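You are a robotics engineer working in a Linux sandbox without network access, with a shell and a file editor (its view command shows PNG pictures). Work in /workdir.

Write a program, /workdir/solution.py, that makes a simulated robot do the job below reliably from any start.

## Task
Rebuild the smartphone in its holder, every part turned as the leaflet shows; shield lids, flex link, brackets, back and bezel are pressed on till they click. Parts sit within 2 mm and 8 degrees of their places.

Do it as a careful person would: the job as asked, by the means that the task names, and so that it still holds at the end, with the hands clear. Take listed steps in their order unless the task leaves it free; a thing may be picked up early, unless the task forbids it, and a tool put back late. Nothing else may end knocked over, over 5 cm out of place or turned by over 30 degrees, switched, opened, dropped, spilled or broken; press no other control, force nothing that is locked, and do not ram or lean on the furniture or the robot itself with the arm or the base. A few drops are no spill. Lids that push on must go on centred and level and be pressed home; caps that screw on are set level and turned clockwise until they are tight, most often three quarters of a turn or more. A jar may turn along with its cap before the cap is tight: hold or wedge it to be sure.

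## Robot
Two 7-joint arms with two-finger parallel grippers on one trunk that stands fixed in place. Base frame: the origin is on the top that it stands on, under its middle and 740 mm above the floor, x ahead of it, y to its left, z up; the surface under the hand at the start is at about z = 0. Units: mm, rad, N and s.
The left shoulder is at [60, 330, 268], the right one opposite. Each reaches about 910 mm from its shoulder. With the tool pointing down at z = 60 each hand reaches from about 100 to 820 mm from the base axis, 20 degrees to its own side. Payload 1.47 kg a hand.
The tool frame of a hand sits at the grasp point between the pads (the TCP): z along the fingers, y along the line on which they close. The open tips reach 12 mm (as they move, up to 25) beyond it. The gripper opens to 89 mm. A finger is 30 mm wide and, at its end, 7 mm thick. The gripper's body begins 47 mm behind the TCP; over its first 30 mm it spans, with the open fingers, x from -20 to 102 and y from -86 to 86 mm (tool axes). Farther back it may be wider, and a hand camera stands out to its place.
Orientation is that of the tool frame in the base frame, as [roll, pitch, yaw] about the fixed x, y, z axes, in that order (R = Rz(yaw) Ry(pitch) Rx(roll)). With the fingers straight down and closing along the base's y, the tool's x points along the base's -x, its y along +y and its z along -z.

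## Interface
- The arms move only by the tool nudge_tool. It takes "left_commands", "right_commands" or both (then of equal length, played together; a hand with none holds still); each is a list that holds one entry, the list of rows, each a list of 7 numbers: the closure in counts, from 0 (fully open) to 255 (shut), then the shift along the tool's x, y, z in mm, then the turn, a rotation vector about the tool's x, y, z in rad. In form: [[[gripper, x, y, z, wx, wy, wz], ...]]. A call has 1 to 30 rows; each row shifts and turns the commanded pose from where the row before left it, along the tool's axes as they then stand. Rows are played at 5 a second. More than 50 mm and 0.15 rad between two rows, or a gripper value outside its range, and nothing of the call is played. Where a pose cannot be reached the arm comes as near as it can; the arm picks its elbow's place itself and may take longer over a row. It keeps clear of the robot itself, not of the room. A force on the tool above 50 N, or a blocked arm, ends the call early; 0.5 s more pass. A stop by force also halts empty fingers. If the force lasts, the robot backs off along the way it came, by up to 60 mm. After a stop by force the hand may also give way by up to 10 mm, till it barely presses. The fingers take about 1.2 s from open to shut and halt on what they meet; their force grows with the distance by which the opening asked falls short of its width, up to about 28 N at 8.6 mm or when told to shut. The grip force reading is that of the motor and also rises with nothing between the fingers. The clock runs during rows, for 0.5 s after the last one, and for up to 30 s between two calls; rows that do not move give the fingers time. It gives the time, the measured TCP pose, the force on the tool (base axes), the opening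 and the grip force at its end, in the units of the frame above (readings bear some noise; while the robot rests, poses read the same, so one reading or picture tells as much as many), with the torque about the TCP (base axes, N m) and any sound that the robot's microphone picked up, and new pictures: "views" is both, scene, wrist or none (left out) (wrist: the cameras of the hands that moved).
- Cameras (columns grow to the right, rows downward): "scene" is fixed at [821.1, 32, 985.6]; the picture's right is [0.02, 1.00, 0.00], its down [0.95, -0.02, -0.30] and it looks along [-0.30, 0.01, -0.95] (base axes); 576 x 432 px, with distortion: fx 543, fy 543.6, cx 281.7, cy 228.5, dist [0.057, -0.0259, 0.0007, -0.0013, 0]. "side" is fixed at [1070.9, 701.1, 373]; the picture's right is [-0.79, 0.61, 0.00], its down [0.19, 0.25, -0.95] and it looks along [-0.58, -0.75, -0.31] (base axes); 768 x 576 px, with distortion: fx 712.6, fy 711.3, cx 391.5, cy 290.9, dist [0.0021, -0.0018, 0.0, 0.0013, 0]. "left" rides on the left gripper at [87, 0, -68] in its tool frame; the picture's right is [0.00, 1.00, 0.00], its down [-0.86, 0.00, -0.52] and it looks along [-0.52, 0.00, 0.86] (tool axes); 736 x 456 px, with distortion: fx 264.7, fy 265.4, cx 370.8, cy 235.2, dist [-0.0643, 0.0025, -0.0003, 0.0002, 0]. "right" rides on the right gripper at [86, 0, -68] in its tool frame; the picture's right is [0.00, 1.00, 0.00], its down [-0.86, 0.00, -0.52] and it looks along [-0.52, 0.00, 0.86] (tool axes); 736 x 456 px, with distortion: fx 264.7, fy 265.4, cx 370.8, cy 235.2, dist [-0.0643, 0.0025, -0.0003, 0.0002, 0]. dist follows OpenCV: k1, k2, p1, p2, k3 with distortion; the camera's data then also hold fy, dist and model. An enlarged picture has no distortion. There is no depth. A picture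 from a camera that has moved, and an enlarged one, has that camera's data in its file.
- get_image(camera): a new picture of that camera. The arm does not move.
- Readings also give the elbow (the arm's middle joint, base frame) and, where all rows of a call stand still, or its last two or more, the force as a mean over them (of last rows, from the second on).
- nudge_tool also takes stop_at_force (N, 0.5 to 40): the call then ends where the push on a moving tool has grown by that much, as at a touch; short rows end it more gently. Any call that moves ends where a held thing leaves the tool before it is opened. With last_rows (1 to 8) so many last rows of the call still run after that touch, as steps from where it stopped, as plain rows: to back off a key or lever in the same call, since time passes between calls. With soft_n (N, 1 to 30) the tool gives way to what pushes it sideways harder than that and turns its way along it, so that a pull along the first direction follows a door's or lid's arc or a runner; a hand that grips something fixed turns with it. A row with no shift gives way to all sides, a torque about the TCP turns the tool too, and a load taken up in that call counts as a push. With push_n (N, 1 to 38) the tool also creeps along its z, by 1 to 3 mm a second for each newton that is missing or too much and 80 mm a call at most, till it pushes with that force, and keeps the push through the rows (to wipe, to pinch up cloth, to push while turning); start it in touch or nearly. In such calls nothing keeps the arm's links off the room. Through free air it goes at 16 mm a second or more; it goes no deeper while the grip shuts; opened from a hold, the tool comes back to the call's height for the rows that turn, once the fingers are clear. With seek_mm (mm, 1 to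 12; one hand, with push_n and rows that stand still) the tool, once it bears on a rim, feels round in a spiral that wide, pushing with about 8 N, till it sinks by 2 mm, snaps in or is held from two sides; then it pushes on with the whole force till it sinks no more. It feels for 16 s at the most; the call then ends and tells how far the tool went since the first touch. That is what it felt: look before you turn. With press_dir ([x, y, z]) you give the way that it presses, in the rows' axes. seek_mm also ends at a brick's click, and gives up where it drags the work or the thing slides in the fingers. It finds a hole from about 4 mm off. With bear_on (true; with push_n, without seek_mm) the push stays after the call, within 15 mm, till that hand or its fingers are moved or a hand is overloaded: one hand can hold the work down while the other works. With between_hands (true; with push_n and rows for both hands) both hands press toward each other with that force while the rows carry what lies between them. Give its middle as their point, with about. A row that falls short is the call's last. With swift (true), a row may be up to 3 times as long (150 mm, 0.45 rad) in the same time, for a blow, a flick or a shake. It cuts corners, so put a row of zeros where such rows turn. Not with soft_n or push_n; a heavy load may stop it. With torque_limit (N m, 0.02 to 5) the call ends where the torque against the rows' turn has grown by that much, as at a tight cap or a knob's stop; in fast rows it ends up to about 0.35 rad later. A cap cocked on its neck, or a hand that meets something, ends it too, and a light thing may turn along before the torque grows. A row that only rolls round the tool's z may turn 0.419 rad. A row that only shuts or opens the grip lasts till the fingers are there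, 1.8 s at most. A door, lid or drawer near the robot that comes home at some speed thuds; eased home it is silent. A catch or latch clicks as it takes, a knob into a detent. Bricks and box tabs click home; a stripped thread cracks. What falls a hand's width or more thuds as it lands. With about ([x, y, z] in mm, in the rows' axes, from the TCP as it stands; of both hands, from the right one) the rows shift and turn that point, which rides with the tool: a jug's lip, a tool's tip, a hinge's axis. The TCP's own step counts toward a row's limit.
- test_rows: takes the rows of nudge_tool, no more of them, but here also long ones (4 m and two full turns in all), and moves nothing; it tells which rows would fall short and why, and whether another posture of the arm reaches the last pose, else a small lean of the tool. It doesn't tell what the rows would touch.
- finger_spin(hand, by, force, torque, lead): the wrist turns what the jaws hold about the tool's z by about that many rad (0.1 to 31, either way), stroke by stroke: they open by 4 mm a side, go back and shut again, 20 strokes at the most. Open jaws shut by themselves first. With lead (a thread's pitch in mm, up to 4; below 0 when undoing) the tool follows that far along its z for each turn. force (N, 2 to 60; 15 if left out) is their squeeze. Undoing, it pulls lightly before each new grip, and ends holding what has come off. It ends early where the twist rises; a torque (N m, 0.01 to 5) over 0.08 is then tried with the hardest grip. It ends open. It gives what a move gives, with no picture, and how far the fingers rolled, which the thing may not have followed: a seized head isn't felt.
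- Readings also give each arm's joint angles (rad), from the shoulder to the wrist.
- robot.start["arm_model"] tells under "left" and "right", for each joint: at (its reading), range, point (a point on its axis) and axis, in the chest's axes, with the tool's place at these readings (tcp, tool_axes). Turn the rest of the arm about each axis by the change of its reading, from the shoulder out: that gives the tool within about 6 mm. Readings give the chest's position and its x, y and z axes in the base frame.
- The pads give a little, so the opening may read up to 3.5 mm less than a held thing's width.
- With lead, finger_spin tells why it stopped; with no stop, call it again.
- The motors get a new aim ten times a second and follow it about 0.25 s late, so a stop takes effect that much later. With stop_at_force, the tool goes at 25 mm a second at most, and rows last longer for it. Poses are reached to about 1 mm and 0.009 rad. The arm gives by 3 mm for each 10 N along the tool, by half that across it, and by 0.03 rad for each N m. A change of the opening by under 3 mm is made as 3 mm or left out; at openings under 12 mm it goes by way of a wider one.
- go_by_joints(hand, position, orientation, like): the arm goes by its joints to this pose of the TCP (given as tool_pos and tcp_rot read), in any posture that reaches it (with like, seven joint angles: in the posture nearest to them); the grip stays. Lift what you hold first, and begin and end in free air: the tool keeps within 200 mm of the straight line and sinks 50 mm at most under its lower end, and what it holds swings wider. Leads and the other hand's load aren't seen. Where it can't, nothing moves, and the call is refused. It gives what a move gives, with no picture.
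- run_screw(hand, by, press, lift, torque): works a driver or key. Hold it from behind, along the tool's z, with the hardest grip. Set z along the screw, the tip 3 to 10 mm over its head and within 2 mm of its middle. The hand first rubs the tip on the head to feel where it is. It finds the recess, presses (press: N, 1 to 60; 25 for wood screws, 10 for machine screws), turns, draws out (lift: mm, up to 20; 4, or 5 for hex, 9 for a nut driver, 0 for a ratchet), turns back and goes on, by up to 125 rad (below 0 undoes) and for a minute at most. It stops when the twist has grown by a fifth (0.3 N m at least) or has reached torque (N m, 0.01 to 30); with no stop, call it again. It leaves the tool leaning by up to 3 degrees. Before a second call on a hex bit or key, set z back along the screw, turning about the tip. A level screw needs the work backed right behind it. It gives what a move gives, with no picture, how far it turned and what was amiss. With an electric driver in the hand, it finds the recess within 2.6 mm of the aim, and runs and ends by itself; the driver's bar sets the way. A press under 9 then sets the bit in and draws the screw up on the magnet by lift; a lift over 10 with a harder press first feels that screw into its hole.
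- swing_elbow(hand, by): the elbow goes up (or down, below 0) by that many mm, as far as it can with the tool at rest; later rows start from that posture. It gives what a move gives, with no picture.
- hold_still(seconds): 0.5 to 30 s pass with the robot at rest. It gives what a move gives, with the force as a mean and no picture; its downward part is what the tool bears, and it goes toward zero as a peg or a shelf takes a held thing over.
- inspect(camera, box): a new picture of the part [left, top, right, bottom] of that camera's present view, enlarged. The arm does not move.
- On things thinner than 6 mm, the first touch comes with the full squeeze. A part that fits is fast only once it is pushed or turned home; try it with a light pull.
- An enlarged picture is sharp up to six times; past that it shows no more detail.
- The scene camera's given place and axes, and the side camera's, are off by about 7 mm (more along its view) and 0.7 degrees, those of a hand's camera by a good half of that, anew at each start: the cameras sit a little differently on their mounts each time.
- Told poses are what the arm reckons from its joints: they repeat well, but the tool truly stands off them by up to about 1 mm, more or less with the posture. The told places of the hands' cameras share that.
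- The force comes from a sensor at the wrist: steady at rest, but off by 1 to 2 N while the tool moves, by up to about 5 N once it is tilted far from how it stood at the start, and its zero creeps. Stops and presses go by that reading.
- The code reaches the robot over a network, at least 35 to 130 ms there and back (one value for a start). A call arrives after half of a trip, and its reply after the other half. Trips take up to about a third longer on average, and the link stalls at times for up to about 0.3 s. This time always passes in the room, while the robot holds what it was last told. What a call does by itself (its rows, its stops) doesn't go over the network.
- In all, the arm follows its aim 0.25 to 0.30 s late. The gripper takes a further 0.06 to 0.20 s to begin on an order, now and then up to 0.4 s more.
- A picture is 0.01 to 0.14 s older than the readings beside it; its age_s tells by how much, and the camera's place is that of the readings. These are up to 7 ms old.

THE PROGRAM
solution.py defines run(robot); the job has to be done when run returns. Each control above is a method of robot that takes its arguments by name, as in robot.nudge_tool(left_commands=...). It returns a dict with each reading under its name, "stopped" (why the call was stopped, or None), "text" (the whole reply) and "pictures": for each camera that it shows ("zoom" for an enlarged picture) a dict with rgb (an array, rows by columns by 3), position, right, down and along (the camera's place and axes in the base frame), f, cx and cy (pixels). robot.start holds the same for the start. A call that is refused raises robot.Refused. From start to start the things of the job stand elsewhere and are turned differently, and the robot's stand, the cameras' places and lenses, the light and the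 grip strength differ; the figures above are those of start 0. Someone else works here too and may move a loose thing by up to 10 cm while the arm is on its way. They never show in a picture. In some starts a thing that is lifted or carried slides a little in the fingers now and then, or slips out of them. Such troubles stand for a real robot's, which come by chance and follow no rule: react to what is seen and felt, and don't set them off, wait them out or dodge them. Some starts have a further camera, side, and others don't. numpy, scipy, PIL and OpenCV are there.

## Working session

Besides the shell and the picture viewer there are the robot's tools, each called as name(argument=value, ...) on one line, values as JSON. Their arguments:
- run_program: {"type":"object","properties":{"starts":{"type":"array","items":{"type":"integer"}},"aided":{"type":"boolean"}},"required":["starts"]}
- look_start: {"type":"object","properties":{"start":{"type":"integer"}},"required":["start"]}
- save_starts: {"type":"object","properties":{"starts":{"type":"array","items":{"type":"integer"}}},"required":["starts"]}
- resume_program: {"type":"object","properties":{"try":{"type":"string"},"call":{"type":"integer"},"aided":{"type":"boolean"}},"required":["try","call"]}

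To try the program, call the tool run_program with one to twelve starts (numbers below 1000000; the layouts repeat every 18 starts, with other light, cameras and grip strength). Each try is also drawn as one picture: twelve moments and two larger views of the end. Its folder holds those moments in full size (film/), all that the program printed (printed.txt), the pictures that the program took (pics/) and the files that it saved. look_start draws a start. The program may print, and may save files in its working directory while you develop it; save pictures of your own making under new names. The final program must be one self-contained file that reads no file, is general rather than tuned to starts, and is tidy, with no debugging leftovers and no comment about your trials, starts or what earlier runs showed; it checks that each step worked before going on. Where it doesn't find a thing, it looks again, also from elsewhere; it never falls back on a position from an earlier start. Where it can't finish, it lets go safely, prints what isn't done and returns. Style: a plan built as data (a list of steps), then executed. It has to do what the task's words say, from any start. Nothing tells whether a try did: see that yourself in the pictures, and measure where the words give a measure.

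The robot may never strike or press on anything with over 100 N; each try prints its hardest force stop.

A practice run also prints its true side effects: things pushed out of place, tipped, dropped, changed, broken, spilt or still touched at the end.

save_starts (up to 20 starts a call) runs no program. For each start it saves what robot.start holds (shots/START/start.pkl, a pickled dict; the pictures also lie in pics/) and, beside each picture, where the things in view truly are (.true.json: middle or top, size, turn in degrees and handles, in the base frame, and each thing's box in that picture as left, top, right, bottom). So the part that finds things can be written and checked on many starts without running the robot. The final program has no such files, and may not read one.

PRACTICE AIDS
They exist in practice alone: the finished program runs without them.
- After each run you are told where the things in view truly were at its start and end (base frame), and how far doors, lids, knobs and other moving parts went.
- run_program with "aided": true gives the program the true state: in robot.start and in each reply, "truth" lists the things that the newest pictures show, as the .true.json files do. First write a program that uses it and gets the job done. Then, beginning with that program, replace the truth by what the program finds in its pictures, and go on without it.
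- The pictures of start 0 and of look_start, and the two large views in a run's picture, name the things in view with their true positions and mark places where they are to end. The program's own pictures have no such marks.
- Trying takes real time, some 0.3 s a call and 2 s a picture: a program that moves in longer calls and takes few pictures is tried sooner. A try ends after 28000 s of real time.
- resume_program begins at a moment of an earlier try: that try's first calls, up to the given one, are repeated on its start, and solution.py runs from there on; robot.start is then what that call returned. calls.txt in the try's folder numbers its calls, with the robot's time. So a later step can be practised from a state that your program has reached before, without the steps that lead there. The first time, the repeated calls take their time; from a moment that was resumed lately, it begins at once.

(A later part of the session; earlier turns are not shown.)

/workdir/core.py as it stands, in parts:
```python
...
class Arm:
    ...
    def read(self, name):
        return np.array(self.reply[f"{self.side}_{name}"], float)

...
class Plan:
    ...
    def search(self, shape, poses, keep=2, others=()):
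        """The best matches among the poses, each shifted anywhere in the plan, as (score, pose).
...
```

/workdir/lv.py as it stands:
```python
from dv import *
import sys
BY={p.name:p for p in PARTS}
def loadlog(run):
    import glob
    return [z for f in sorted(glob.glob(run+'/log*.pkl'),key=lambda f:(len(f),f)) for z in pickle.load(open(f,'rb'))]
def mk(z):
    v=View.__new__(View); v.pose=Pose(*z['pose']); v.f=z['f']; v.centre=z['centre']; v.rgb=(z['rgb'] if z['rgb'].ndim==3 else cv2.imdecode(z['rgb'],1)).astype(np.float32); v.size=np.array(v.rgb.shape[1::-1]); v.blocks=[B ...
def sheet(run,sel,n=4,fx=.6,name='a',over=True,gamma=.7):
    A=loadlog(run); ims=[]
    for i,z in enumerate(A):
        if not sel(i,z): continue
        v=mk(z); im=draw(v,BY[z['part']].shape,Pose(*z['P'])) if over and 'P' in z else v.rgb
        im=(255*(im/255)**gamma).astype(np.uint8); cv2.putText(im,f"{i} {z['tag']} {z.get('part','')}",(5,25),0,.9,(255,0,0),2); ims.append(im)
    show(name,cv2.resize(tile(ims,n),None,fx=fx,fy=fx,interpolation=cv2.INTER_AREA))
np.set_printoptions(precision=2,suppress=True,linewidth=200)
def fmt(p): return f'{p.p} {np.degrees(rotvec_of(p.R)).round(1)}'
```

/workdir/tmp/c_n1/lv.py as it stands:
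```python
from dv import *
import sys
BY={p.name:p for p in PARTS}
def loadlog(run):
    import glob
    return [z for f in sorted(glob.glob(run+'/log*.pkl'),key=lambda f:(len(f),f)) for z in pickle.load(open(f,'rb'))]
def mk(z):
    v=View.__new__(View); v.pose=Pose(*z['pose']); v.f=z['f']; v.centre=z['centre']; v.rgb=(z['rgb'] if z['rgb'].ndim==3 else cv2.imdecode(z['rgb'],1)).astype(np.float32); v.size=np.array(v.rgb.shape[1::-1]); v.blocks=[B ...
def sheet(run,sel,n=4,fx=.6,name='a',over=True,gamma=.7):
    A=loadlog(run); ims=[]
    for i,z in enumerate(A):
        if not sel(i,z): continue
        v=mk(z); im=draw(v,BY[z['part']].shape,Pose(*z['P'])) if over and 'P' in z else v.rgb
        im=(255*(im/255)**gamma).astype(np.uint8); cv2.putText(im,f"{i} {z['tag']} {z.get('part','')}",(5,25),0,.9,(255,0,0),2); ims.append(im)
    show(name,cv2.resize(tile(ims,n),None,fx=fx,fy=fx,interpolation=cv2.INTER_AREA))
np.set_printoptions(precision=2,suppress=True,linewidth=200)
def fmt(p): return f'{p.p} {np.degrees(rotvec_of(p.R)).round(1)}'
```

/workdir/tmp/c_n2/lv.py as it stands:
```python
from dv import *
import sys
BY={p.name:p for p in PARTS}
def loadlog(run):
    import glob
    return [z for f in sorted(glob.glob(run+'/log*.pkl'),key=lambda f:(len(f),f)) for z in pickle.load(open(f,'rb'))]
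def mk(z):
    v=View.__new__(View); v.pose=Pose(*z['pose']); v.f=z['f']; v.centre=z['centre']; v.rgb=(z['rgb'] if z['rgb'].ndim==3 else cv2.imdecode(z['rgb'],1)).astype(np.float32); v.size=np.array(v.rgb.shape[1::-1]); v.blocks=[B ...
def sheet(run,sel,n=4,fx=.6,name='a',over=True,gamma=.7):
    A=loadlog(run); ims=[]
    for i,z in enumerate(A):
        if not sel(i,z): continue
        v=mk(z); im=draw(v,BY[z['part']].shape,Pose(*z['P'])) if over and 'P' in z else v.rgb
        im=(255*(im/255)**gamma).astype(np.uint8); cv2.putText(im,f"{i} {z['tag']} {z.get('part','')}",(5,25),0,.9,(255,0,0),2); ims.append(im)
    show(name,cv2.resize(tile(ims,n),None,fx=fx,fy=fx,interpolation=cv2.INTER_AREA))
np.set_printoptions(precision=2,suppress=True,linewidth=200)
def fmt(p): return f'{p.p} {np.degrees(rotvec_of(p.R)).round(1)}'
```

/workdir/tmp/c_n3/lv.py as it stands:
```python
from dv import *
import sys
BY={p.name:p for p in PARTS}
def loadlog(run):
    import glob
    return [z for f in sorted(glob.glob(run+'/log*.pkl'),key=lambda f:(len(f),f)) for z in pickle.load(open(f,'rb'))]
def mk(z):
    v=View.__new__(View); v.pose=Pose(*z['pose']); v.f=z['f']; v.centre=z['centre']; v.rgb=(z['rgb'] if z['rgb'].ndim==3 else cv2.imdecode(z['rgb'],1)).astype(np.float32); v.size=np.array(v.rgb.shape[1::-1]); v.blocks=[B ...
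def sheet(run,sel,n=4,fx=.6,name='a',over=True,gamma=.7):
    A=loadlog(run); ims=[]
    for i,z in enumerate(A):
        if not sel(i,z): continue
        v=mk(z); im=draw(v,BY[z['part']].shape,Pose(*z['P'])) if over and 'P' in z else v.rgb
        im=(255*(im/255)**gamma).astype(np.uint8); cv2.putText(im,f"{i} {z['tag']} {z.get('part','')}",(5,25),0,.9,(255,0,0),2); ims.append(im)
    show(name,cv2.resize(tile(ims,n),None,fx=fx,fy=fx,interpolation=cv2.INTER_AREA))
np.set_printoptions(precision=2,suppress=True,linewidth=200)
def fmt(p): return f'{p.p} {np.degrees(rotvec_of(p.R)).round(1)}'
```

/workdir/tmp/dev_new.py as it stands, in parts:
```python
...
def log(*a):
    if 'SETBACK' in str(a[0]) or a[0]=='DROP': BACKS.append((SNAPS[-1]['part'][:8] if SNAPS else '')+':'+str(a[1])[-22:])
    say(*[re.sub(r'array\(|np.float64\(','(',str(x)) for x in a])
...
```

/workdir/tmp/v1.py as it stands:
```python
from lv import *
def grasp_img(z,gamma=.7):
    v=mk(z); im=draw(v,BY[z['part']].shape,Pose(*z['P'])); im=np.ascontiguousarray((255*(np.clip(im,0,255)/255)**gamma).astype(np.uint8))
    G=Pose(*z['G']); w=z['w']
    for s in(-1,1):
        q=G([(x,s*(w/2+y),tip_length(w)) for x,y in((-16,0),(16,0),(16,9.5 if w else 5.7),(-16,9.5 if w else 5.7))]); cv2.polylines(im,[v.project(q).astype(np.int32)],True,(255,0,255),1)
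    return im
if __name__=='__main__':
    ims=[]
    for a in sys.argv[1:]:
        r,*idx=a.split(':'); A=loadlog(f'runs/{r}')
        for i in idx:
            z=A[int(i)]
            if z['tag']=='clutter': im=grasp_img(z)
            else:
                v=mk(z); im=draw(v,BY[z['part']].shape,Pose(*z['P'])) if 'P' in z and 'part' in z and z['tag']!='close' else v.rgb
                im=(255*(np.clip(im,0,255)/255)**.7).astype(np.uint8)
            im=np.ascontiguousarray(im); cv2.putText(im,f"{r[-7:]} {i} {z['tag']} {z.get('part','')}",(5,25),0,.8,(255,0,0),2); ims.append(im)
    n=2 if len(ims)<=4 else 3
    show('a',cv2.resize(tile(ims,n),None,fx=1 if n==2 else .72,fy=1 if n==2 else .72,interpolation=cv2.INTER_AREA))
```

```bash
cd /workdir && cat src/g_bench.py; cat tmp/t_ch.py; cat mkres.py; cat x_base.py
```

```text
# ---------------------------------------------------------------- the bench: arms, leaflet and holder

STATIONS = (110, -110, 330, -330, 550, -550)
OTHER_STATIONS = (10, 220, -220, 440, -440)
NEAR, FAR, STRIP = 270, 730, 110


class Bench:
    """Knows where the holder stands and what is in it. One arm works at a time, and the other is parked."""

    def __init__(self, robot):
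        self.arms = [Arm(robot, side) for side in ("left", "right")]
        self.arm, self.parked = self.arms[0], set()
        self.frames, self.seated = {}, []

    @property
    def frame(self):
        """The frame's pose, as the working arm has it."""
        return self.frames[self.arm]

    @property
    def mat(self):
        return self.frame.p[2] - FRAME_HEIGHT

    @property
    def riders(self):
        return [(part.shape, Pose(part.seat)) for part in self.seated]

    @property
    def other(self):
        return next(arm for arm in self.arms if arm is not self.arm)

    @property
    def tippy(self):
        return [part.shape.bounds(Pose(part.seat)) for part in self.seated if part.tippy]

    def built(self, frame=Pose(), without=None):
        return FRAME.blocks(frame) + [b for part in self.seated if part is not without
                                      for b in part.shape.blocks(frame @ Pose(part.seat))]

    def on_holder(self, place, margin=0):
        return np.all(np.abs(self.frame.inv(place)[:2]) < FRAME.size[:2] / 2 + margin)

    def behind_leaflet(self, place):
        across, _, out = self.arm.leaflet.pose.inv(place)
        return abs(across) < self.arm.leaflet.half[0] + 30 and out < self.arm.leaflet.half[2] + 2

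    def mistaken(self, sighting):
        """Whether what was seen is in truth the leaflet or a part in its seat."""
        place = self.frame.inv(sighting.middle)
        return self.behind_leaflet(sighting.middle) or any(
            np.linalg.norm(place - part.seat - part.shape.middle) < 3
            or not part.shape.boxes[0].placed(Pose(part.seat)).distance(place) for part in self.seated)

    def use(self, arm):
        for other in self.arms:
            if other is not arm:
                self.park(other)
        self.parked.discard(arm)
        self.arm = arm
        return arm

    def easiest(self, options):
        """The cost, arm and choice of the best of the options, each a cost, the tool poses it needs and a choice."""
        winner = np.inf, None, None
        for cost, tools, choice in sorted(options, key=lambda option: option[0]):
            for arm in self.arms:
                total = cost + 0.2 * (arm is not self.arm)
                for tool in tools:
                    strain = arm.strain(tool) if total < winner[0] else 0
                    total += strain if strain < HOPELESS else np.inf
                if total < winner[0]:
                    winner = total, arm, choice
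        return winner

    def arm_for(self, y):
        """The working arm if that line of the table suits it, else the other."""
        return self.use(self.arm if y * self.arm.sign > -60 else self.other)

    def park(self, arm):
        if arm not in self.parked:
            arm.travel(upright(360, 480 * arm.sign, 360, np.pi + 0.4 * arm.sign))
            self.parked.add(arm)

    def overview(self, y, reach):
        """A picture of the strip of table across y, from high above."""
        arm = self.arm
        arm.set_opening(FULL_WIDTH)
        arm.face(np.array([(NEAR + FAR) / 2, y, 0]), np.pi + arm.sign * np.pi / 2 * np.array(SIGNS), 300, 0, -0.33)
        return arm.look([(x, y + s * reach, 0) for x in (NEAR, FAR) for s in SIGNS], 0)

    def find_leaflet(self):
        """Learn where the leaflet stands, which the arms have to keep clear of."""
        arm = self.arm
        for x, y, z in ((330, 130, 450), (380, 220, 480), (380, 150, 400)):
            arm.travel(upright(x, y, z, np.pi, 0.25))
            view = arm.look([(250, side, height) for side in (-400, 600) for height in (0, 300)])
            sheet, score = find_sheet(view)
            log('leaflet', fmt(sheet), round(score, 2)); keep('leaf', view, P=sheet)  # DEV
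            if score > 0.5:
                for each in self.arms:
                    each.leaflet = block(sheet, (-210, -155, -8), (210, 148.5, 0))
                return
        raise Setback("the leaflet was not found")

    def find_holder(self):
        arm = self.use(self.arm)
        for y in arm.sign * np.array([80, -120, 280, 0]):
            plan = Plan(self.overview(y, 200), ((NEAR + FAR) / 2, y, FRAME_HEIGHT + 4), (280, 240), 1.6)
            guess = plan.search(HOLDER, [flat(*plan.middle, yaw) for yaw in spread(2 * np.pi, 0.04)], 1)[0][1]
            arm.face(guess.p, arm.outward(guess.p) + np.array([0, -1, 1]), 230, 0.1)
            view = arm.look_at(FRAME, guess, 25)
            frame, score = max((find_frame_near(view, guess.moved(0, yaw * Z), self.riders) for yaw in (0, np.pi)),
                               key=lambda item: item[1])
            log('holder', fmt(guess), fmt(frame), round(score, 2)); keep('holder', view, F=frame)  # DEV
            if score > 0.65:
                self.frames = self.frames or dict.fromkeys(self.arms, flat(*guess.p, frame.yaw))
                return self.note_frame(frame)
        raise Setback("the holder was not found")

    def note_frame(self, seen):
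        """The holder is loose: follow its slide over the mat."""
        slide = flat(*seen.p[:2], 0, seen.yaw) @ flat(*self.frame.p[:2], 0, self.frame.yaw).inv
        self.frames = {arm: slide @ frame for arm, frame in self.frames.items()}

    def sight_frame(self, view, blocks=()):
        """The frame's exact pose in a close view, or None where the holder has gone."""
        def fitted(start):
            return fit([view], FRAME, start, (1, 1, 0.06, 0.001, 0.001, 0.003), (9, 5, 2.5, 1.5), blocks, self.riders)

        frame, score = fitted(self.frame)
        if score < 0.7:
            starts = (self.frame @ flat(x, y, 0) for x in (-1.5, 0, 1.5) for y in (-1.5, 0, 1.5))
            frame, score = max(map(fitted, starts), key=lambda item: item[1])
        if apart(frame.p, self.frame.p) > 0.8:
            frame, score = fitted(Pose((*frame.p[:2], self.frame.p[2]), frame.R))
        log('   frame', frame.p - self.frame.p, round(np.degrees(wrap(frame.yaw - self.frame.yaw)), 2), round(score, 2))  # DEV
        if score < 0.5:
            keep('noframe', view, F=frame)  # DEV
            return None
        self.note_frame(frame)
        return frame

    def tied(self, view, blocks=()):
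        """The view in the frame's axes, or None where the holder has gone."""
        frame = self.sight_frame(view, blocks)
        return frame and view.relative_to(frame)

    def examine(self, part=None):
        """Views of a part's seat, or of the whole frame, from aslant and from straight above (frame axes)."""
        arm = self.use(self.arm)
        shape, seat = (part or BACK).shape, Pose((part or BACK).seat)
        arm.set_opening(FULL_WIDTH)
        for _ in range(2):
            place, views = self.frame @ seat, []
            yaws = heading(arm.aim) + np.array([0, 1, -1, 2]) * np.pi / 2 if part else place.yaw + np.array([0, np.pi])
            for slant in (0.55, 0):
                arm.face(place(shape.middle), yaws, 140 + shape.radius / 3, slant)
                views.append(self.tied(arm.look_at(shape, place, 35 - shape.radius / 4), shape.blocks(place) if part else ()))
                if views[-1]: keep('after' if part else 'review', views[-1], part=(part or BACK).name, P=seat)  # DEV
            if all(views):
                return views
            self.find_holder()
        raise Setback("the holder keeps moving")

    def sight_seat(self, views, part):
        """How far a part is from its seat, as the views have it; infinite where it does not show there."""
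        blocks, found = self.built(without=part), []
        for shift in (0 * Z, *(2 * sign * axis + Z for axis in (X, Y) for sign in SIGNS)):
            seen, score = fit(views, part.shape, Pose(part.seat + shift), (1, 1, 1, 0.1, 0.1, 0.1), (9, 5, 3, 2, 1.5), blocks)
            found.append((score * colour_score(views, part.shape, seen, blocks) ** 0.7 - 0.08 * shift.any(), seen))
        score, seen = max(found, key=lambda item: item[0])
        log('  seat', part.name, fmt(Pose(part.seat).inv @ seen), round(part.offset(seen), 2), round(score, 2))  # DEV
        return part.offset(seen) if score > 0.35 else np.inf

    def displaced(self):
        """The parts that lie loose and uncovered in the frame and have left their seats."""
        views = self.examine()
        loose = [part for part in self.seated if not part.clicks and views[-1].sees(
            part.corners() + part.seat + part.shape.size[2] * Z, self.built(without=part)).mean() > 0.6]
        return [part for part in loose if self.sight_seat(views, part) > 1.15]

    def calibrate(self, side):
        """Learn where a hand's camera sits by looking at the frame from all round, and where its tips end."""
        arm = self.use(next(arm for arm in self.arms if arm.side == side))
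        stations = [(-2.4, 0.3, 0.55, 170), (-1.9, 0, 0.7, 135), (-1.3, -0.35, -0.1, 150), (-0.6, 0, 0.25, 230),
                    (0.1, 0, 0.7, 130), (0.7, 0.3, 0.55, 190), (1.3, -0.35, -0.1, 150), (2.2, 0, 0.7, 135)]
        arm.set_opening(FULL_WIDTH)
        edges = []
        for wrist, pitch, slant, distance in stations:
            tools = (arm.viewpoint(self.frame.p, arm.outward(self.frame.p) + wrist, distance, s, pitch)
                     for s in (slant, slant - 0.3, slant + 0.3))
            tool = next((tool for tool in tools if arm.strain(tool) < 2.5), None)
            if tool:
                arm.travel(tool)
                view = arm.look_at(FRAME, self.frame)
                seen, score = find_frame_near(view, self.frame)
                log('  cal view', seen.p - self.frame.p, round(score, 2))  # DEV
                if score > 0.7 and apart(seen.p, self.frame.p) < 18:
                    edges.append(find_edges(view, FRAME, seen, 1.5))
        if len(edges) < 5:
            self.find_holder()
            raise Setback(f"the {side} camera saw too little of the frame")
        self.frames[arm] = solve_camera(arm, self.frame, edges)
        log('cal', fmt(self.frame), arm.camera.p, arm.zoom, len(edges))  # DEV

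    def gauge_tips(self):
        """Touch the frame, to learn where the finger tips are in the camera's pictures."""
        arm = self.arm
        arm.set_opening(0)
        arm.travel(min((self.frame @ upright(14, -14, tip_length(0) + 4, k * np.pi / 2) for k in (1, 3)), key=arm.strain))
        touched = arm.feel(7, stride=1)
        frame = self.sight_frame(arm.look_at(FRAME, self.frame))
        tips = arm.pose((0, 0, tip_length(0)))
        arm.set_opening(10)
        arm.rise(20)
        if not (touched and frame):
            self.find_holder()
            raise Setback("the finger tips missed the frame")
        arm.tip_error = frame.inv(tips)[2]
        log('tip error', arm.tip_error)  # DEV
import pickle,time,numpy as np, sys, solution as S
exec(open('tmp/t_mock.py').read().split("SN=pickle")[0].split('\n',1)[1])
from lv import loadlog, BY
def mkv(z):
    v=View.__new__(View); v.pose=Pose(*z['pose']); v.f=z['f']; v.centre=z['centre']; v.rgb=cv2.imdecode(z['rgb'],1).astype(np.float32); v.size=np.array(v.rgb.shape[1::-1]); v.blocks=[Block(Pose(p,R),h) for p,R,h in z.get('blocks',[])]; v.tool=Pose(*z['tool']); return v
by={p.name:p for p in PARTS}
run=sys.argv[1]; SN=pickle.load(open(f'runs/{run}/snaps.pkl','rb')); A=loadlog('runs/'+run)
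def setup(N):
    r=Fake(); b=Bench(r); s=Stock(b)
    for a,(cam,zoom,tip,fr) in zip(b.arms,N['arms']):
        a.camera,a.zoom,a.tip_error=Pose(*cam),zoom,tip; b.frames[a]=Pose(*fr); a.leaflet=Block(Pose(*N['leaf'][0]),np.array(N['leaf'][1]))
    b.seated=[by[n] for n in N['seated']]
    s.leads=[Sighting(by[n],Pose(*p),sc) for n,p,sc in N['leads']]; s.bare=[(np.array(p),x) for p,x in N['bare']]
    s.stands={by[n]:Pose(*p) for n,p in N['stands'].items()}
    if run=='049_start71': s.stands[FLEX]=Pose(*A[193]['P'])
    return r,b,s
for i in map(int,sys.argv[2:]):
    z=A[i]; part=by[z['part']]; r,b,s=setup([N for N in SN if N['part']==part.name][-1]); f=Fitter(b,s,part); t=time.process_time()
    si=Sighting(part,Pose(*z['P']),.8); print('---',i,z['tag'],si.middle,round(np.degrees(si.pose.tilt)))
    try:
        c=f.choose(si,mkv(z))
        if isinstance(c,Grasp): print('    G',fmt(si.pose@c.tool),'cpu',round(time.process_time()-t,1))
    except Setback as e: print(e)
# mkres.py RUN TIME TO [extra files]: builds solution.py to resume at the attempt that began at TIME; prints the call number
import sys,pickle,os
run,t,to=sys.argv[1],float(sys.argv[2]),sys.argv[3]
S=min(pickle.load(open(f'runs/{run}/snaps.pkl','rb')),key=lambda s:abs(s['t']-t))
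n=max(int(l.split()[0]) for l in open(f'runs/{run}/calls.txt') if l[0].isdigit() and float(l.split()[1])<=S['t']+.06 and 'inspect' not in l)
open('tmp/x_state.py','w').write(f'\nS={S!r}\nTO={to!r}\n')
os.system('sh b.sh tmp/x_state.py x_resume.py '+' '.join(sys.argv[4:])); print(S['part'],S['t'],'call',n)


import pickle,time,sys,re
np.set_printoptions(precision=2,suppress=True,linewidth=200)
def fmt(p): return f'{p.p} {np.degrees(rotvec_of(p.R)).round(1)}'
LOG=[]
OUT=[]
def say(*a,**k):
    if not OUT: OUT.append(open('log.txt','w'))
    print(*a,**k,file=OUT[0],flush=True)
BACKS=[]
def log(*a):
    if 'SETBACK' in str(a[0]) or a[0]=='DROP': BACKS.append((SNAPS[-1]['part'][:8] if SNAPS else '')+':'+str(a[1])[-22:])
    say(*[re.sub(r'array\(|np.float64\(','(',str(x)) for x in a])
def keep(tag,v,**k):
    LOG.append(dict(tag=tag,rgb=cv2.imencode('.jpg',np.clip(v.rgb,0,255).astype(np.uint8),[1,92])[1],pose=(v.pose.p,v.pose.R),f=v.f,centre=v.centre,tool=(v.tool.p,v.tool.R),blocks=[(b.pose.p,b.pose.R,b.half) for b in v.blocks],**{n:(x.p,x.R) if isinstance(x,Pose) else x for n,x in k.items()}))
    if tag not in('zoom',): say(f'[{len(LOG)-1}]',end='')
SEEN=set()
def odd(r):
    for l in r['text'].split('\n'):
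        if not re.match(r'(t:|left_|right_|chest|truth|(left|right) joints allow)',l) and 'changed by as much as was asked' not in l:
            k=re.sub(r'[-\d.]+','#',l)
            if k not in SEEN or re.search('heard|leant|left the tool|stopped|short',l): SEEN.add(k); say('      TEXT',r.get('t'),l[:300])
SNAPS=[]
def pp(p): return (p.p.tolist(),p.R.tolist())
def snap(f):
    b,s=f.bench,f.stock; t=max(a.reply.get('t',0) for a in b.arms)
    SNAPS.append(dict(t=t,part=f.part.name,arm=b.arm.side,arms=[(pp(a.camera),float(a.zoom),float(a.tip_error),pp(b.frames[a])) for a in b.arms],leaf=(pp(b.arm.leaflet.pose),b.arm.leaflet.half.tolist()),
      seated=[p.name for p in b.seated],leads=[(l.part.name,pp(l.pose),float(l.score)) for l in s.leads],stands={p.name:pp(q) for p,q in s.stands.items()},bare=[(p.tolist(),float(r)) for p,r in s.bare]))
    return t
real_run=run
def run(robot):
    t0=time.time(); c0=time.process_time()
    try: real_run(robot)
    finally: [pickle.dump(LOG[i:i+400],open(f'log{i//400}.pkl','wb')) for i in range(0,len(LOG),400)]; pickle.dump(SNAPS,open('snaps.pkl','wb')); print('real',round(time.time()-t0),'cpu',round(time.process_time()-c0),len(BACKS),'setbacks',*BACKS[:6],sep=' | ')
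TRUTH=[]; T0=[time.time()]; CAP=[7000]
class Spy:
    def __init__(s,r): s.r=r
    def __getattr__(s,n): return getattr(s.r,n)
    def inspect(s,**k):
        if time.time()-T0[0]>CAP[0]: raise RuntimeError('practice time cap')
        r=s.r.inspect(**k); TRUTH[:]=r.get('truth') or []
        if isinstance(r.get('truth'),dict): TRUTH[:]=r['truth'].get('things',[])
        return r
_keep=keep; LASTT={}
def keep(tag,v,**k):
    _keep(tag,v,**k)
    if tag in('comb','close','after') and 'part' in k:
        t=next((t for t in TRUTH if k['part'] in t['name']),None)
        if t: LOG[-1]['truth']=t
        s=t and f"{t['centre']} tilt {t['tilt']} yaw {t['yaw']}"
        if TRUTH and tag!='after' and LASTT.get(k['part'])!=s: LASTT[k['part']]=s; say(' truth',s)
_run0=run
def run(robot): T0[0]=time.time(); _run0(Spy(robot))
```

```bash
cd /workdir && awk '$2>762 && $2<778' runs/051_start86/calls.txt | cut -c1-220; python tmp/t_ch.py 051_start86 133; python tmp/v1.py 051_start86:133 >/dev/null; ls runs/051_start86
```

```text
531 762.2 s nudge_tool
532 764.6 s nudge_tool
533 765.8 s nudge_tool
534 767.0 s nudge_tool
535 768.2 s nudge_tool
536 769.4 s nudge_tool
537 770.8 s nudge_tool
538 772.1 s go_by_joints
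539 773.4 s nudge_tool
540 774.6 s nudge_tool
541 775.6 s nudge_tool
542 777.5 s go_by_joints
--- 133 clutter [683.66  84.92   2.79] 0
calls.txt
film
film.png
log.txt
log0.pkl
log1.pkl
pics
printed.txt
snaps.pkl
solution.pyTraceback (most recent call last):
  File "/workdir/tmp/t_ch.py", line 22, in <module>
    if isinstance(c,Grasp): print('    G',fmt(si.pose@c.tool),'cpu',round(time.process_time()-t,1))
                                          ^^^
NameError: name 'fmt' is not defined. Did you mean: 'fit'?
```

View /workdir/tmp/a.png

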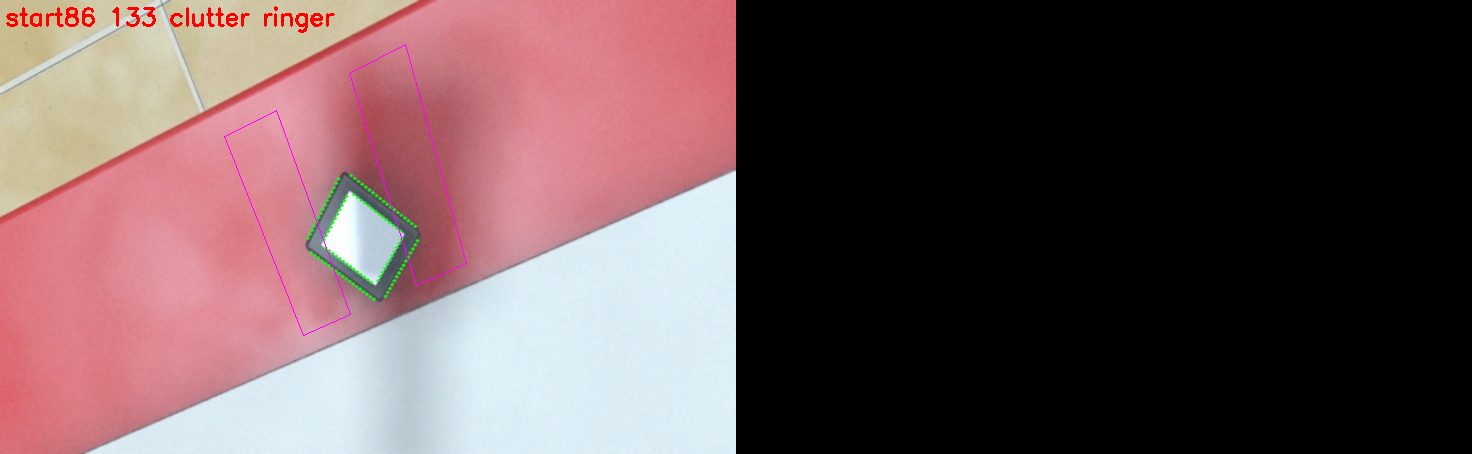

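```bash
cd /workdir && cat > tmp/corner.py <<'E'
import re,glob,numpy as np
from scipy.spatial.transform import Rotation as Ro
for f in sorted(glob.glob('runs/04*/log.txt')+glob.glob('runs/05*/log.txt')):
    L=open(f).read().split('\n'); part=None
    for i,l in enumerate(L):
        if l.startswith('== ') or '== ' in l[:30]: part=l.split('== ')[1]
        m=re.search(r'choose (\w+) costs (\[.*?\]) ([\d.]+) w ([\d.]+) tool (\[.*?\]) (\[.*?\]) seat False.*tips (\w+)',l)
        if not m: continue
        rv=np.radians([float(x) for x in m[6].strip('[]').split()]); y=Ro.from_rotvec(rv).as_matrix()[:,1]
        off=np.degrees(np.arccos(np.abs(y).max()))
        if off<8: continue
        nxt=[]
        for k in L[i+1:i+25]:
            if '== ' in k: break
            if re.search('shut|SETBACK|down ',k): nxt.append(k.strip()[:60])
        print(f.split('/')[1],part,'cost',m[3],'w',m[4],'off',round(off),np.round(y,2),'tool',m[5],'|',' ; '.join(nxt))
E
python tmp/corner.py | cut -c1-260
```

```text
040_start11 earpiece 280.2 cost 5.1 w 5.0 off 38 [-0.03  0.79  0.61] tool [-23.23  -8.25  11.88] | shut 9.7 19.4 [0.4 1.3 0.5] ; down True [ 0.18 -0.16 -0.44] [-0.3  1.8  3.1] [ 0.73  0.24 
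040_start11 main camera 1225.6 cost 1.5 w 14.0 off 45 [-0.7  -0.62  0.36] tool [ 5.16  5.31 21.92] | SETBACK the fingers met something
040_start11 main camera 1305.6 cost 1.51 w 14.0 off 42 [-0.67  0.74 -0.05] tool [ 6.27  6.88 22.81] | shut 19.6 22.3 [-0.5 -1.4  3.2] ; down True [ 0.36  0.5  -0.18] [-1.  -1.6  2.8] [ 0.58  0.68 
040_start11 fingerprint sensor 4014.1 cost 1.45 w 11.0 off 16 [-0.    0.96 -0.28] tool [12.15  6.52 24.8 ] | shut 8.7 0.0 [ 1.3  0.4 -1. ] ; SETBACK the fingers lost it
040_start12 wide camera 445.0 cost 0.93 w 12.0 off 11 [ 0.   -0.98  0.2 ] tool [ 9.1   4.77 26.07] | shut 9.9 1.3 [-2.3  1.1  5.6] ; SETBACK the fingers lost it
040_start16 flex link 3106.8 cost 1.13 w 11.0 off 14 [ 0.97 -0.02  0.24] tool [  5.44 -46.23 -21.5 ] | SETBACK the fingers met something
040_start5 antenna 2392.5 cost 2.1 w 8.0 off 30 [ 0.5   0.87 -0.  ] tool [10.41 -5.99 24.74] | shut 21.1 27.9 [-1.4  1.   3.6] ; down True [0.11 0.32 0.09] [-1.6  0.4  1.7] [ 0.23  0.29 -0.
040_start7 silver bracket 2464.2 cost 1.31 w 8.6 off 9 [ 0.07  0.99 -0.13] tool [ 0.53  3.19 21.48] | shut 9.2 21.6 [-0.1  0.9  3.5] ; down True [ 0.17  0.15 -0.7 ] [0.1 0.5 2.7] [-0.38  0.24 -0.
040_start7 back 2759.6 cost 0.59 w 64.0 off 11 [-0.98 -0.01  0.18] tool [  2.38 -16.07  16.02] | shut 64.4 16.8 [0.4 0.6 0.3] ; down True [-0.05 -0.19 -1.79] [0.  1.  2.4] [-0.19  0.2  -0.
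040_start8 headphone jack 1357.1 cost 1.5 w 9.0 off 49 [ 0.59 -0.66  0.47] tool [-6.95  6.63 20.84] | SETBACK the fingers met something
040_start8 headphone jack 1658.0 cost 1.57 w 16.0 off 19 [-0.11 -0.95  0.3 ] tool [-18.79   7.26  18.49] | shut 16.8 17.8 [2.1 1.3 1.6] ; down True [ 0.11 -0.34 -1.32] [-0.4  0.1  1.6] [ 0.39  0.66 
041_start57 antenna 684.5 cost 1.02 w 20.0 off 15 [ 0.01 -0.97  0.25] tool [ 8.35  5.68 23.59] | SETBACK the fingers met something
041_start58 earpiece 256.1 cost 1.13 w 12.0 off 12 [-0.98 -0.03  0.21] tool [ -4.9   13.18 -18.62] | shut 11.5 17.6 [-0.6  0.   2.5] ; SETBACK the fingers lost it
041_start58 earpiece 327.6 cost 1.15 w 12.0 off 12 [-0.98 -0.    0.22] tool [ -4.88  10.05 -19.45] | shut 12.4 15.0 [ 0.3 -0.6  0.3] ; down True [ 0.11 -0.07  4.42] [-0.4 -0.6  2.6] [ 0.02  0.8  
041_start61 wide camera 542.5 cost 5.05 w 12.0 off 28 [ 0.88 -0.46 -0.05] tool [  4.03  10.13 -19.01] | SETBACK the fingers met something
041_start61 wide camera 926.5 cost 5.05 w 12.0 off 28 [-0.47 -0.88 -0.04] tool [  8.31  -3.54 -19.52] | SETBACK the fingers met something
041_start62 headphone jack 523.1 cost 1.5 w 9.0 off 49 [ 0.59 -0.66  0.47] tool [-6.86  6.7  20.83] | SETBACK the fingers met something
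041_start62 headphone jack 611.9 cost 1.81 w 16.0 off 20 [-0.12 -0.94  0.31] tool [-18.58   7.52  18.19] | shut 16.8 18.1 [-1.3  0.7  2.8] ; down True [ 0.11  0.15 -1.46] [-0.9  0.7  2.3] [ 0.4   0.66 
041_start65 main camera 486.4 cost 1.5 w 14.0 off 46 [-0.7  -0.62  0.37] tool [ 5.26  5.42 21.77] | SETBACK the fingers met something
041_start65 main camera 612.9 cost 1.51 w 14.0 off 42 [-0.74 -0.67 -0.03] tool [-6.79  6.62 22.88] | shut 19.5 21.2 [-1.4 -1.   3.9] ; down True [ 0.38 -0.11 -0.2 ] [-1.5 -0.8  3.9] [ 0.58  0.7  
044_start61 wide camera 1417.3 cost 4.88 w 12.0 off 31 [ 0.86 -0.51 -0.06] tool [  3.86   8.89 -18.99] | shut 16.4 18.0 [ 0.5  0.4 -0.2] ; down True [ 0.18  0.1  -1.16] [0.2 0.8 2. ] [ 0.95  0.8   0.
047_start0 back 1118.6 cost 0.69 w 64.0 off 11 [-0.98  0.    0.2 ] tool [ -2.86  62.76 -11.04] | shut 64.0 17.3 [-0.9  0.9  3.2] ; SETBACK the left arm was stopped: stopped (left hand): the h
047_start13 silver bracket 1277.8 cost 1.04 w 59.4 off 9 [ 0.99  0.01 -0.16] tool [ 2.48  9.61 18.06] | shut 59.7 17.4 [ 1.  -1.   0.3] ; down True [ 0.46 -0.06  0.59] [ 1.3 -1.   2.1] [ 0.15  0.41 
047_start4 back 673.0 cost 0.53 w 64.0 off 8 [-0.99  0.    0.14] tool [  2.35 -62.8   19.51] | SETBACK the fingers met something
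047_start6 silver bracket 384.1 cost 0.42 w 59.4 off 8 [0.99 0.   0.14] tool [-2.21  0.16 18.31] | shut 59.5 17.2 [-0.1 -0.1  0.3] ; down True [ 0.22  0.19 -2.78] [-0.5  0.3  2.5] [ 0.43  0.63 
049_start68 headphone jack 527.4 cost 0.58 w 9.0 off 11 [ 0.98 -0.05 -0.19] tool [ 4.51  6.18 24.97] | shut 9.2 20.8 [2.1 1.1 2. ] ; down True [ 0.41 -0.16 -2.28] [-0.7  0.   2.2] [ 0.14 -0.01 
049_start68 ringer 623.8 cost 1.66 w 13.0 off 35 [ 0.81 -0.58  0.  ] tool [ 3.31  4.74 25.6 ] | shut 19.9 22.0 [ 0.3  0.1 -0.3] ; down True [ 0.2  -0.09  0.  ] [-0.4  0.3  2.4] [ 0.39  0.76 
049_start71 flex link 1168.6 cost 4.87 w 3.0 off 23 [-0.39 -0.   -0.92] tool [-21.49 -38.24  10.58] | SETBACK the fingers met something
049_start71 flex link 1201.9 cost 4.9 w 3.0 off 24 [-0.4   0.   -0.92] tool [-21.38  38.41  10.83] | SETBACK the fingers met something
049_start73 antenna 702.8 cost 2.05 w 8.0 off 34 [ 0.49 -0.83  0.28] tool [-4.04  5.65 25.89] | shut 21.7 28.3 [ 0.2 -0.6 -0.1] ; down True [ 0.31 -0.26 -0.46] [-0.8 -0.5  2.2] [ 0.02  0.46 
050_start71 flex link 1168.6 cost 4.92 w 3.0 off 24 [-0.41  0.   -0.91] tool [-21.3   38.4   11.01] | SETBACK the fingers met something
051_start80 headphone jack 652.8 cost 0.98 w 16.0 off 19 [-0.12 -0.94  0.3 ] tool [-7.69  7.35 22.63] | shut 16.8 16.3 [0.4 0.7 2.2] ; down True [-0.06  0.29 -1.31] [-0.6  1.1  2.5] [ 0.4   0.7  
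051_start82 main camera 488.1 cost 0.87 w 14.0 off 9 [-0.99  0.    0.16] tool [ 3.91 -8.41 26.39] | SETBACK the fingers met something
051_start83 main camera 490.6 cost 0.79 w 14.0 off 15 [-0.97  0.07  0.25] tool [ 6.05  7.43 23.82] | shut 14.4 15.5 [ 1.9 -1.6  2.6] ; down True [ 0.03 -0.25 -0.75] [-0.8 -0.5  2.8] [ 0.6   0.67 
051_start84 main camera 373.5 cost 1.54 w 14.0 off 32 [-0.85 -0.53  0.  ] tool [ 1.54 -2.4  25.1 ] | shut 19.4 22.4 [-0.4 -0.5  3. ] ; down True [ 0.24  0.39 -0.35] [ 0.1 -0.5  2.4] [ 0.55  0.5  
051_start85 back 1524.0 cost 0.55 w 64.0 off 9 [-0.99 -0.   -0.15] tool [ -2.1  -18.83  16.84] | shut 64.0 17.1 [-0.2 -0.8  1.1] ; SETBACK the left arm was stopped: stopped (left hand): the h
051_start86 headphone jack 632.0 cost 0.65 w 9.0 off 13 [ 0.98 -0.06 -0.21] tool [ 5.07  5.98 24.82] | shut 9.6 18.9 [-1.3  0.2  3.5] ; down True [ 0.5   0.03 -1.33] [-0.2  0.2  2.7] [ 0.16 -0.02 
051_start86 ringer 749.9 cost 1.66 w 13.0 off 36 [ 0.81 -0.58  0.  ] tool [ 3.34  4.71 25.61] | shut 20.0 20.8 [-0.2  0.   2.6] ; SETBACK the left arm was stopped: stopped (left hand): the h
```

```bash
cd /workdir && cat > tmp/sb.py <<'E'
import re,glob,sys,collections
for f in sorted(sum((glob.glob(f'runs/{r}_*/log.txt') for r in sys.argv[1:]),[])):
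    part=None; out=collections.OrderedDict(); t=0
    for l in open(f):
        if '== ' in l[:40]: w=l.split('== ')[1].split(); part=' '.join(w[:-1]); t=w[-1]
        if 'SETBACK' in l: out.setdefault(part,[]).append(re.sub(r'the \w+ arm was stopped: stopped \(\w+ hand\): ','',l.split('SETBACK')[1].strip())[:26].replace('the fingers ','').replace('the held thing left the to','LEFT'))
    print(f.split('/')[1],t,'; '.join(f"{p}: {','.join(v)}" for p,v in out.items()))
E
python tmp/sb.py 049 051 | cut -c1-600
```

```text
049_start66 1606.8 
049_start67 1754.1 earpiece: LEFT,met something,met something; ringer: LEFT; vibration unit: met something
049_start68 1433.7 
049_start69 1384.6 
049_start70 1457.1 headphone jack: it is no longer there
049_start71 3110.3 charging board: LEFT; main board: lost it; flex link: lost it,met something,met something,met something,met something,met something,met something,met something,met something,met something,met something,met something,met something,met something,met something,LEFT,LEFT
049_start72 1513.8 headphone jack: the left arm was stopped: ; fingerprint sensor: LEFT
049_start73 1487.5 back: LEFT
049_start74 1441.9 antenna: lost it; main board: lost it
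049_start75 1410.7 antenna: it is no longer there; battery: LEFT
049_start76 1777.4 front camera: it is no longer there; large shield lid: lost it
049_start77 1532.9 
051_start78 1511.2 front camera: it is no longer there; large shield lid: LEFT
051_start79 1451.0 vibration unit: it is no longer there
051_start80 1628.9 front camera: LEFT; wide camera: it is no longer there; small shield lid: LEFT,LEFT
051_start81 1485.8 headphone jack: it is no longer there
051_start82 1571.5 earpiece: it is no longer there; main camera: the right arm was stopped:,met something; bezel: LEFT
051_start83 1565.0 wide camera: it is no longer there,LEFT; bezel: LEFT
051_start84 1784.8 
051_start85 1676.6 wide camera: it is no longer there; vibration unit: met something; fingerprint sensor: LEFT; back: LEFT,LEFT
051_start86 775.6 front camera: LEFT,met something; ringer: LEFT,it was not found
051_start87 1393.1 main board: the right arm was stopped:
051_start88 1950.0 headphone jack: LEFT; vibration unit: it is no longer there
051_start89 1366.8 wide camera: it is no longer there
```

```bash
cd /workdir && for r in 049_start72 051_start82 051_start87; do echo "#### $r"; grep -n -B9 -A6 "SETBACK the .* arm was stopped: [^s]\|SETBACK the .* arm was stopped: stopped ([a-z]* hand): [^t]\|SETBACK the .* arm was stopped: stopped[^ ]" runs/$r/log.txt | cut -c1-250 | head -40; done; grep -h "arm was stopped" runs/049_*/log.txt runs/051_*/log.txt | cut -c1-200 | sort | uniq -c
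```

```text
#### 049_start72
#### 051_start82
#### 051_start87
      9 SETBACK the left arm was stopped: stopped (left hand): the held thing left the tool; the commanded pose is now the measured one
      1 SETBACK the left arm was stopped: stopped in row 3 (left hand): the held thing left the tool; the commanded pose is now the measured one
     11 SETBACK the right arm was stopped: stopped (right hand): the held thing left the tool; the commanded pose is now the measured one
      1 SETBACK the right arm was stopped: stopped in row 2 (right hand): the held thing left the tool; the commanded pose is now the measured one
      1 SETBACK the right arm was stopped: stopped in row 3 (right hand): the held thing left the tool; the commanded pose is now the measured one
      1 STEP SETBACK the right arm was stopped: stopped (right hand): the held thing left the tool; the commanded pose is now the measured one
```

```bash
cd /workdir && grep -l "STEP SETBACK the right arm" runs/049_*/log.txt runs/051_*/log.txt; for f in $(grep -l "STEP SETBACK the right arm" runs/049_*/log.txt runs/051_*/log.txt); do grep -B25 -A6 "STEP SETBACK the right arm" $f | cut -c1-220; done
```

```text
runs/049_start71/log.txt
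 choose left costs [23.77, 21.4] SHOVE [476.49 338.13  29.77] [  0.7 180.    0. ] [ -0.36 -45.    -0.  ]
[463]  shoved [  0.01 -45.73  -0.18] -0.56 [ 0.  -0.1  0.3] None
== flex link 3056.8
[464][465]  close flex link [476.04 281.91   6.12] []
[466]  close flex link [476.04 281.91   6.12] [('flex link', ([476.21, 324.53,   5.35]), 179, (0.84), (0.075))]
 choose left costs [21.83, 22.39] 5.05 w 11.0 tool [ -0.4  -52.78 -20.93] [ 0.7  0.9 90. ] seat False lift 0.0 0.0 tips False
[467][468]  refit [ 0.1  -0.23 -0.  ] 0.96
     false touch 4.0 -0.1
     false touch 2.9 0.2
  touch True 0.07 [-1.4 -0.2  3.4]
  depth error -0.97
  shut 10.8 15.9 [-1.  -0.1  3.4]
 aside 10.54 [ 421.92 -213.24   29.38] [ 130.4 -124.1    0. ] [0. 0. 0.]
  down True [ 0.08 -0.16  0.02] [-0.5  0.7  3.1] [ 0.96  0.86  0.03  1.35 -0.03  0.93 -0.52]
== flex link 3110.3
[469][470]  close flex link [ 425.03 -266.16    5.56] []
[471]  close flex link [ 425.03 -266.16    5.56] [('flex link', ([ 424.95, -265.93,    5.75]), 178, (0.73), 0.0)]
 choose right costs [0.19] 0.19 w 11.0 tool [ -0.74 -36.44 -24.18] [-19.1 -16.6 -88.4] seat False lift 0.0 0.0 tips True
[472][473]  refit [-0.34  0.72 -0.  ] 0.93
  touch True 0.87 [-2.7  1.8  4.5]
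  depth error -1.58
  shut 10.8 14.8 [-2.   1.9  5. ]
 aside 7.51 [ 471.83 -258.75   73.19] [ 85.7 -68.3  73.6] [-24.66  94.85  -0.  ]
      TEXT 3152.9 stopped (right hand): the held thing left the tool; the commanded pose is now the measured one
SETBACK the right arm was stopped: stopped (right hand): the held thing left the tool; the commanded pose is now the measured one
STEP SETBACK the right arm was stopped: stopped (right hand): the held thing left the tool; the commanded pose is now the measured one
```

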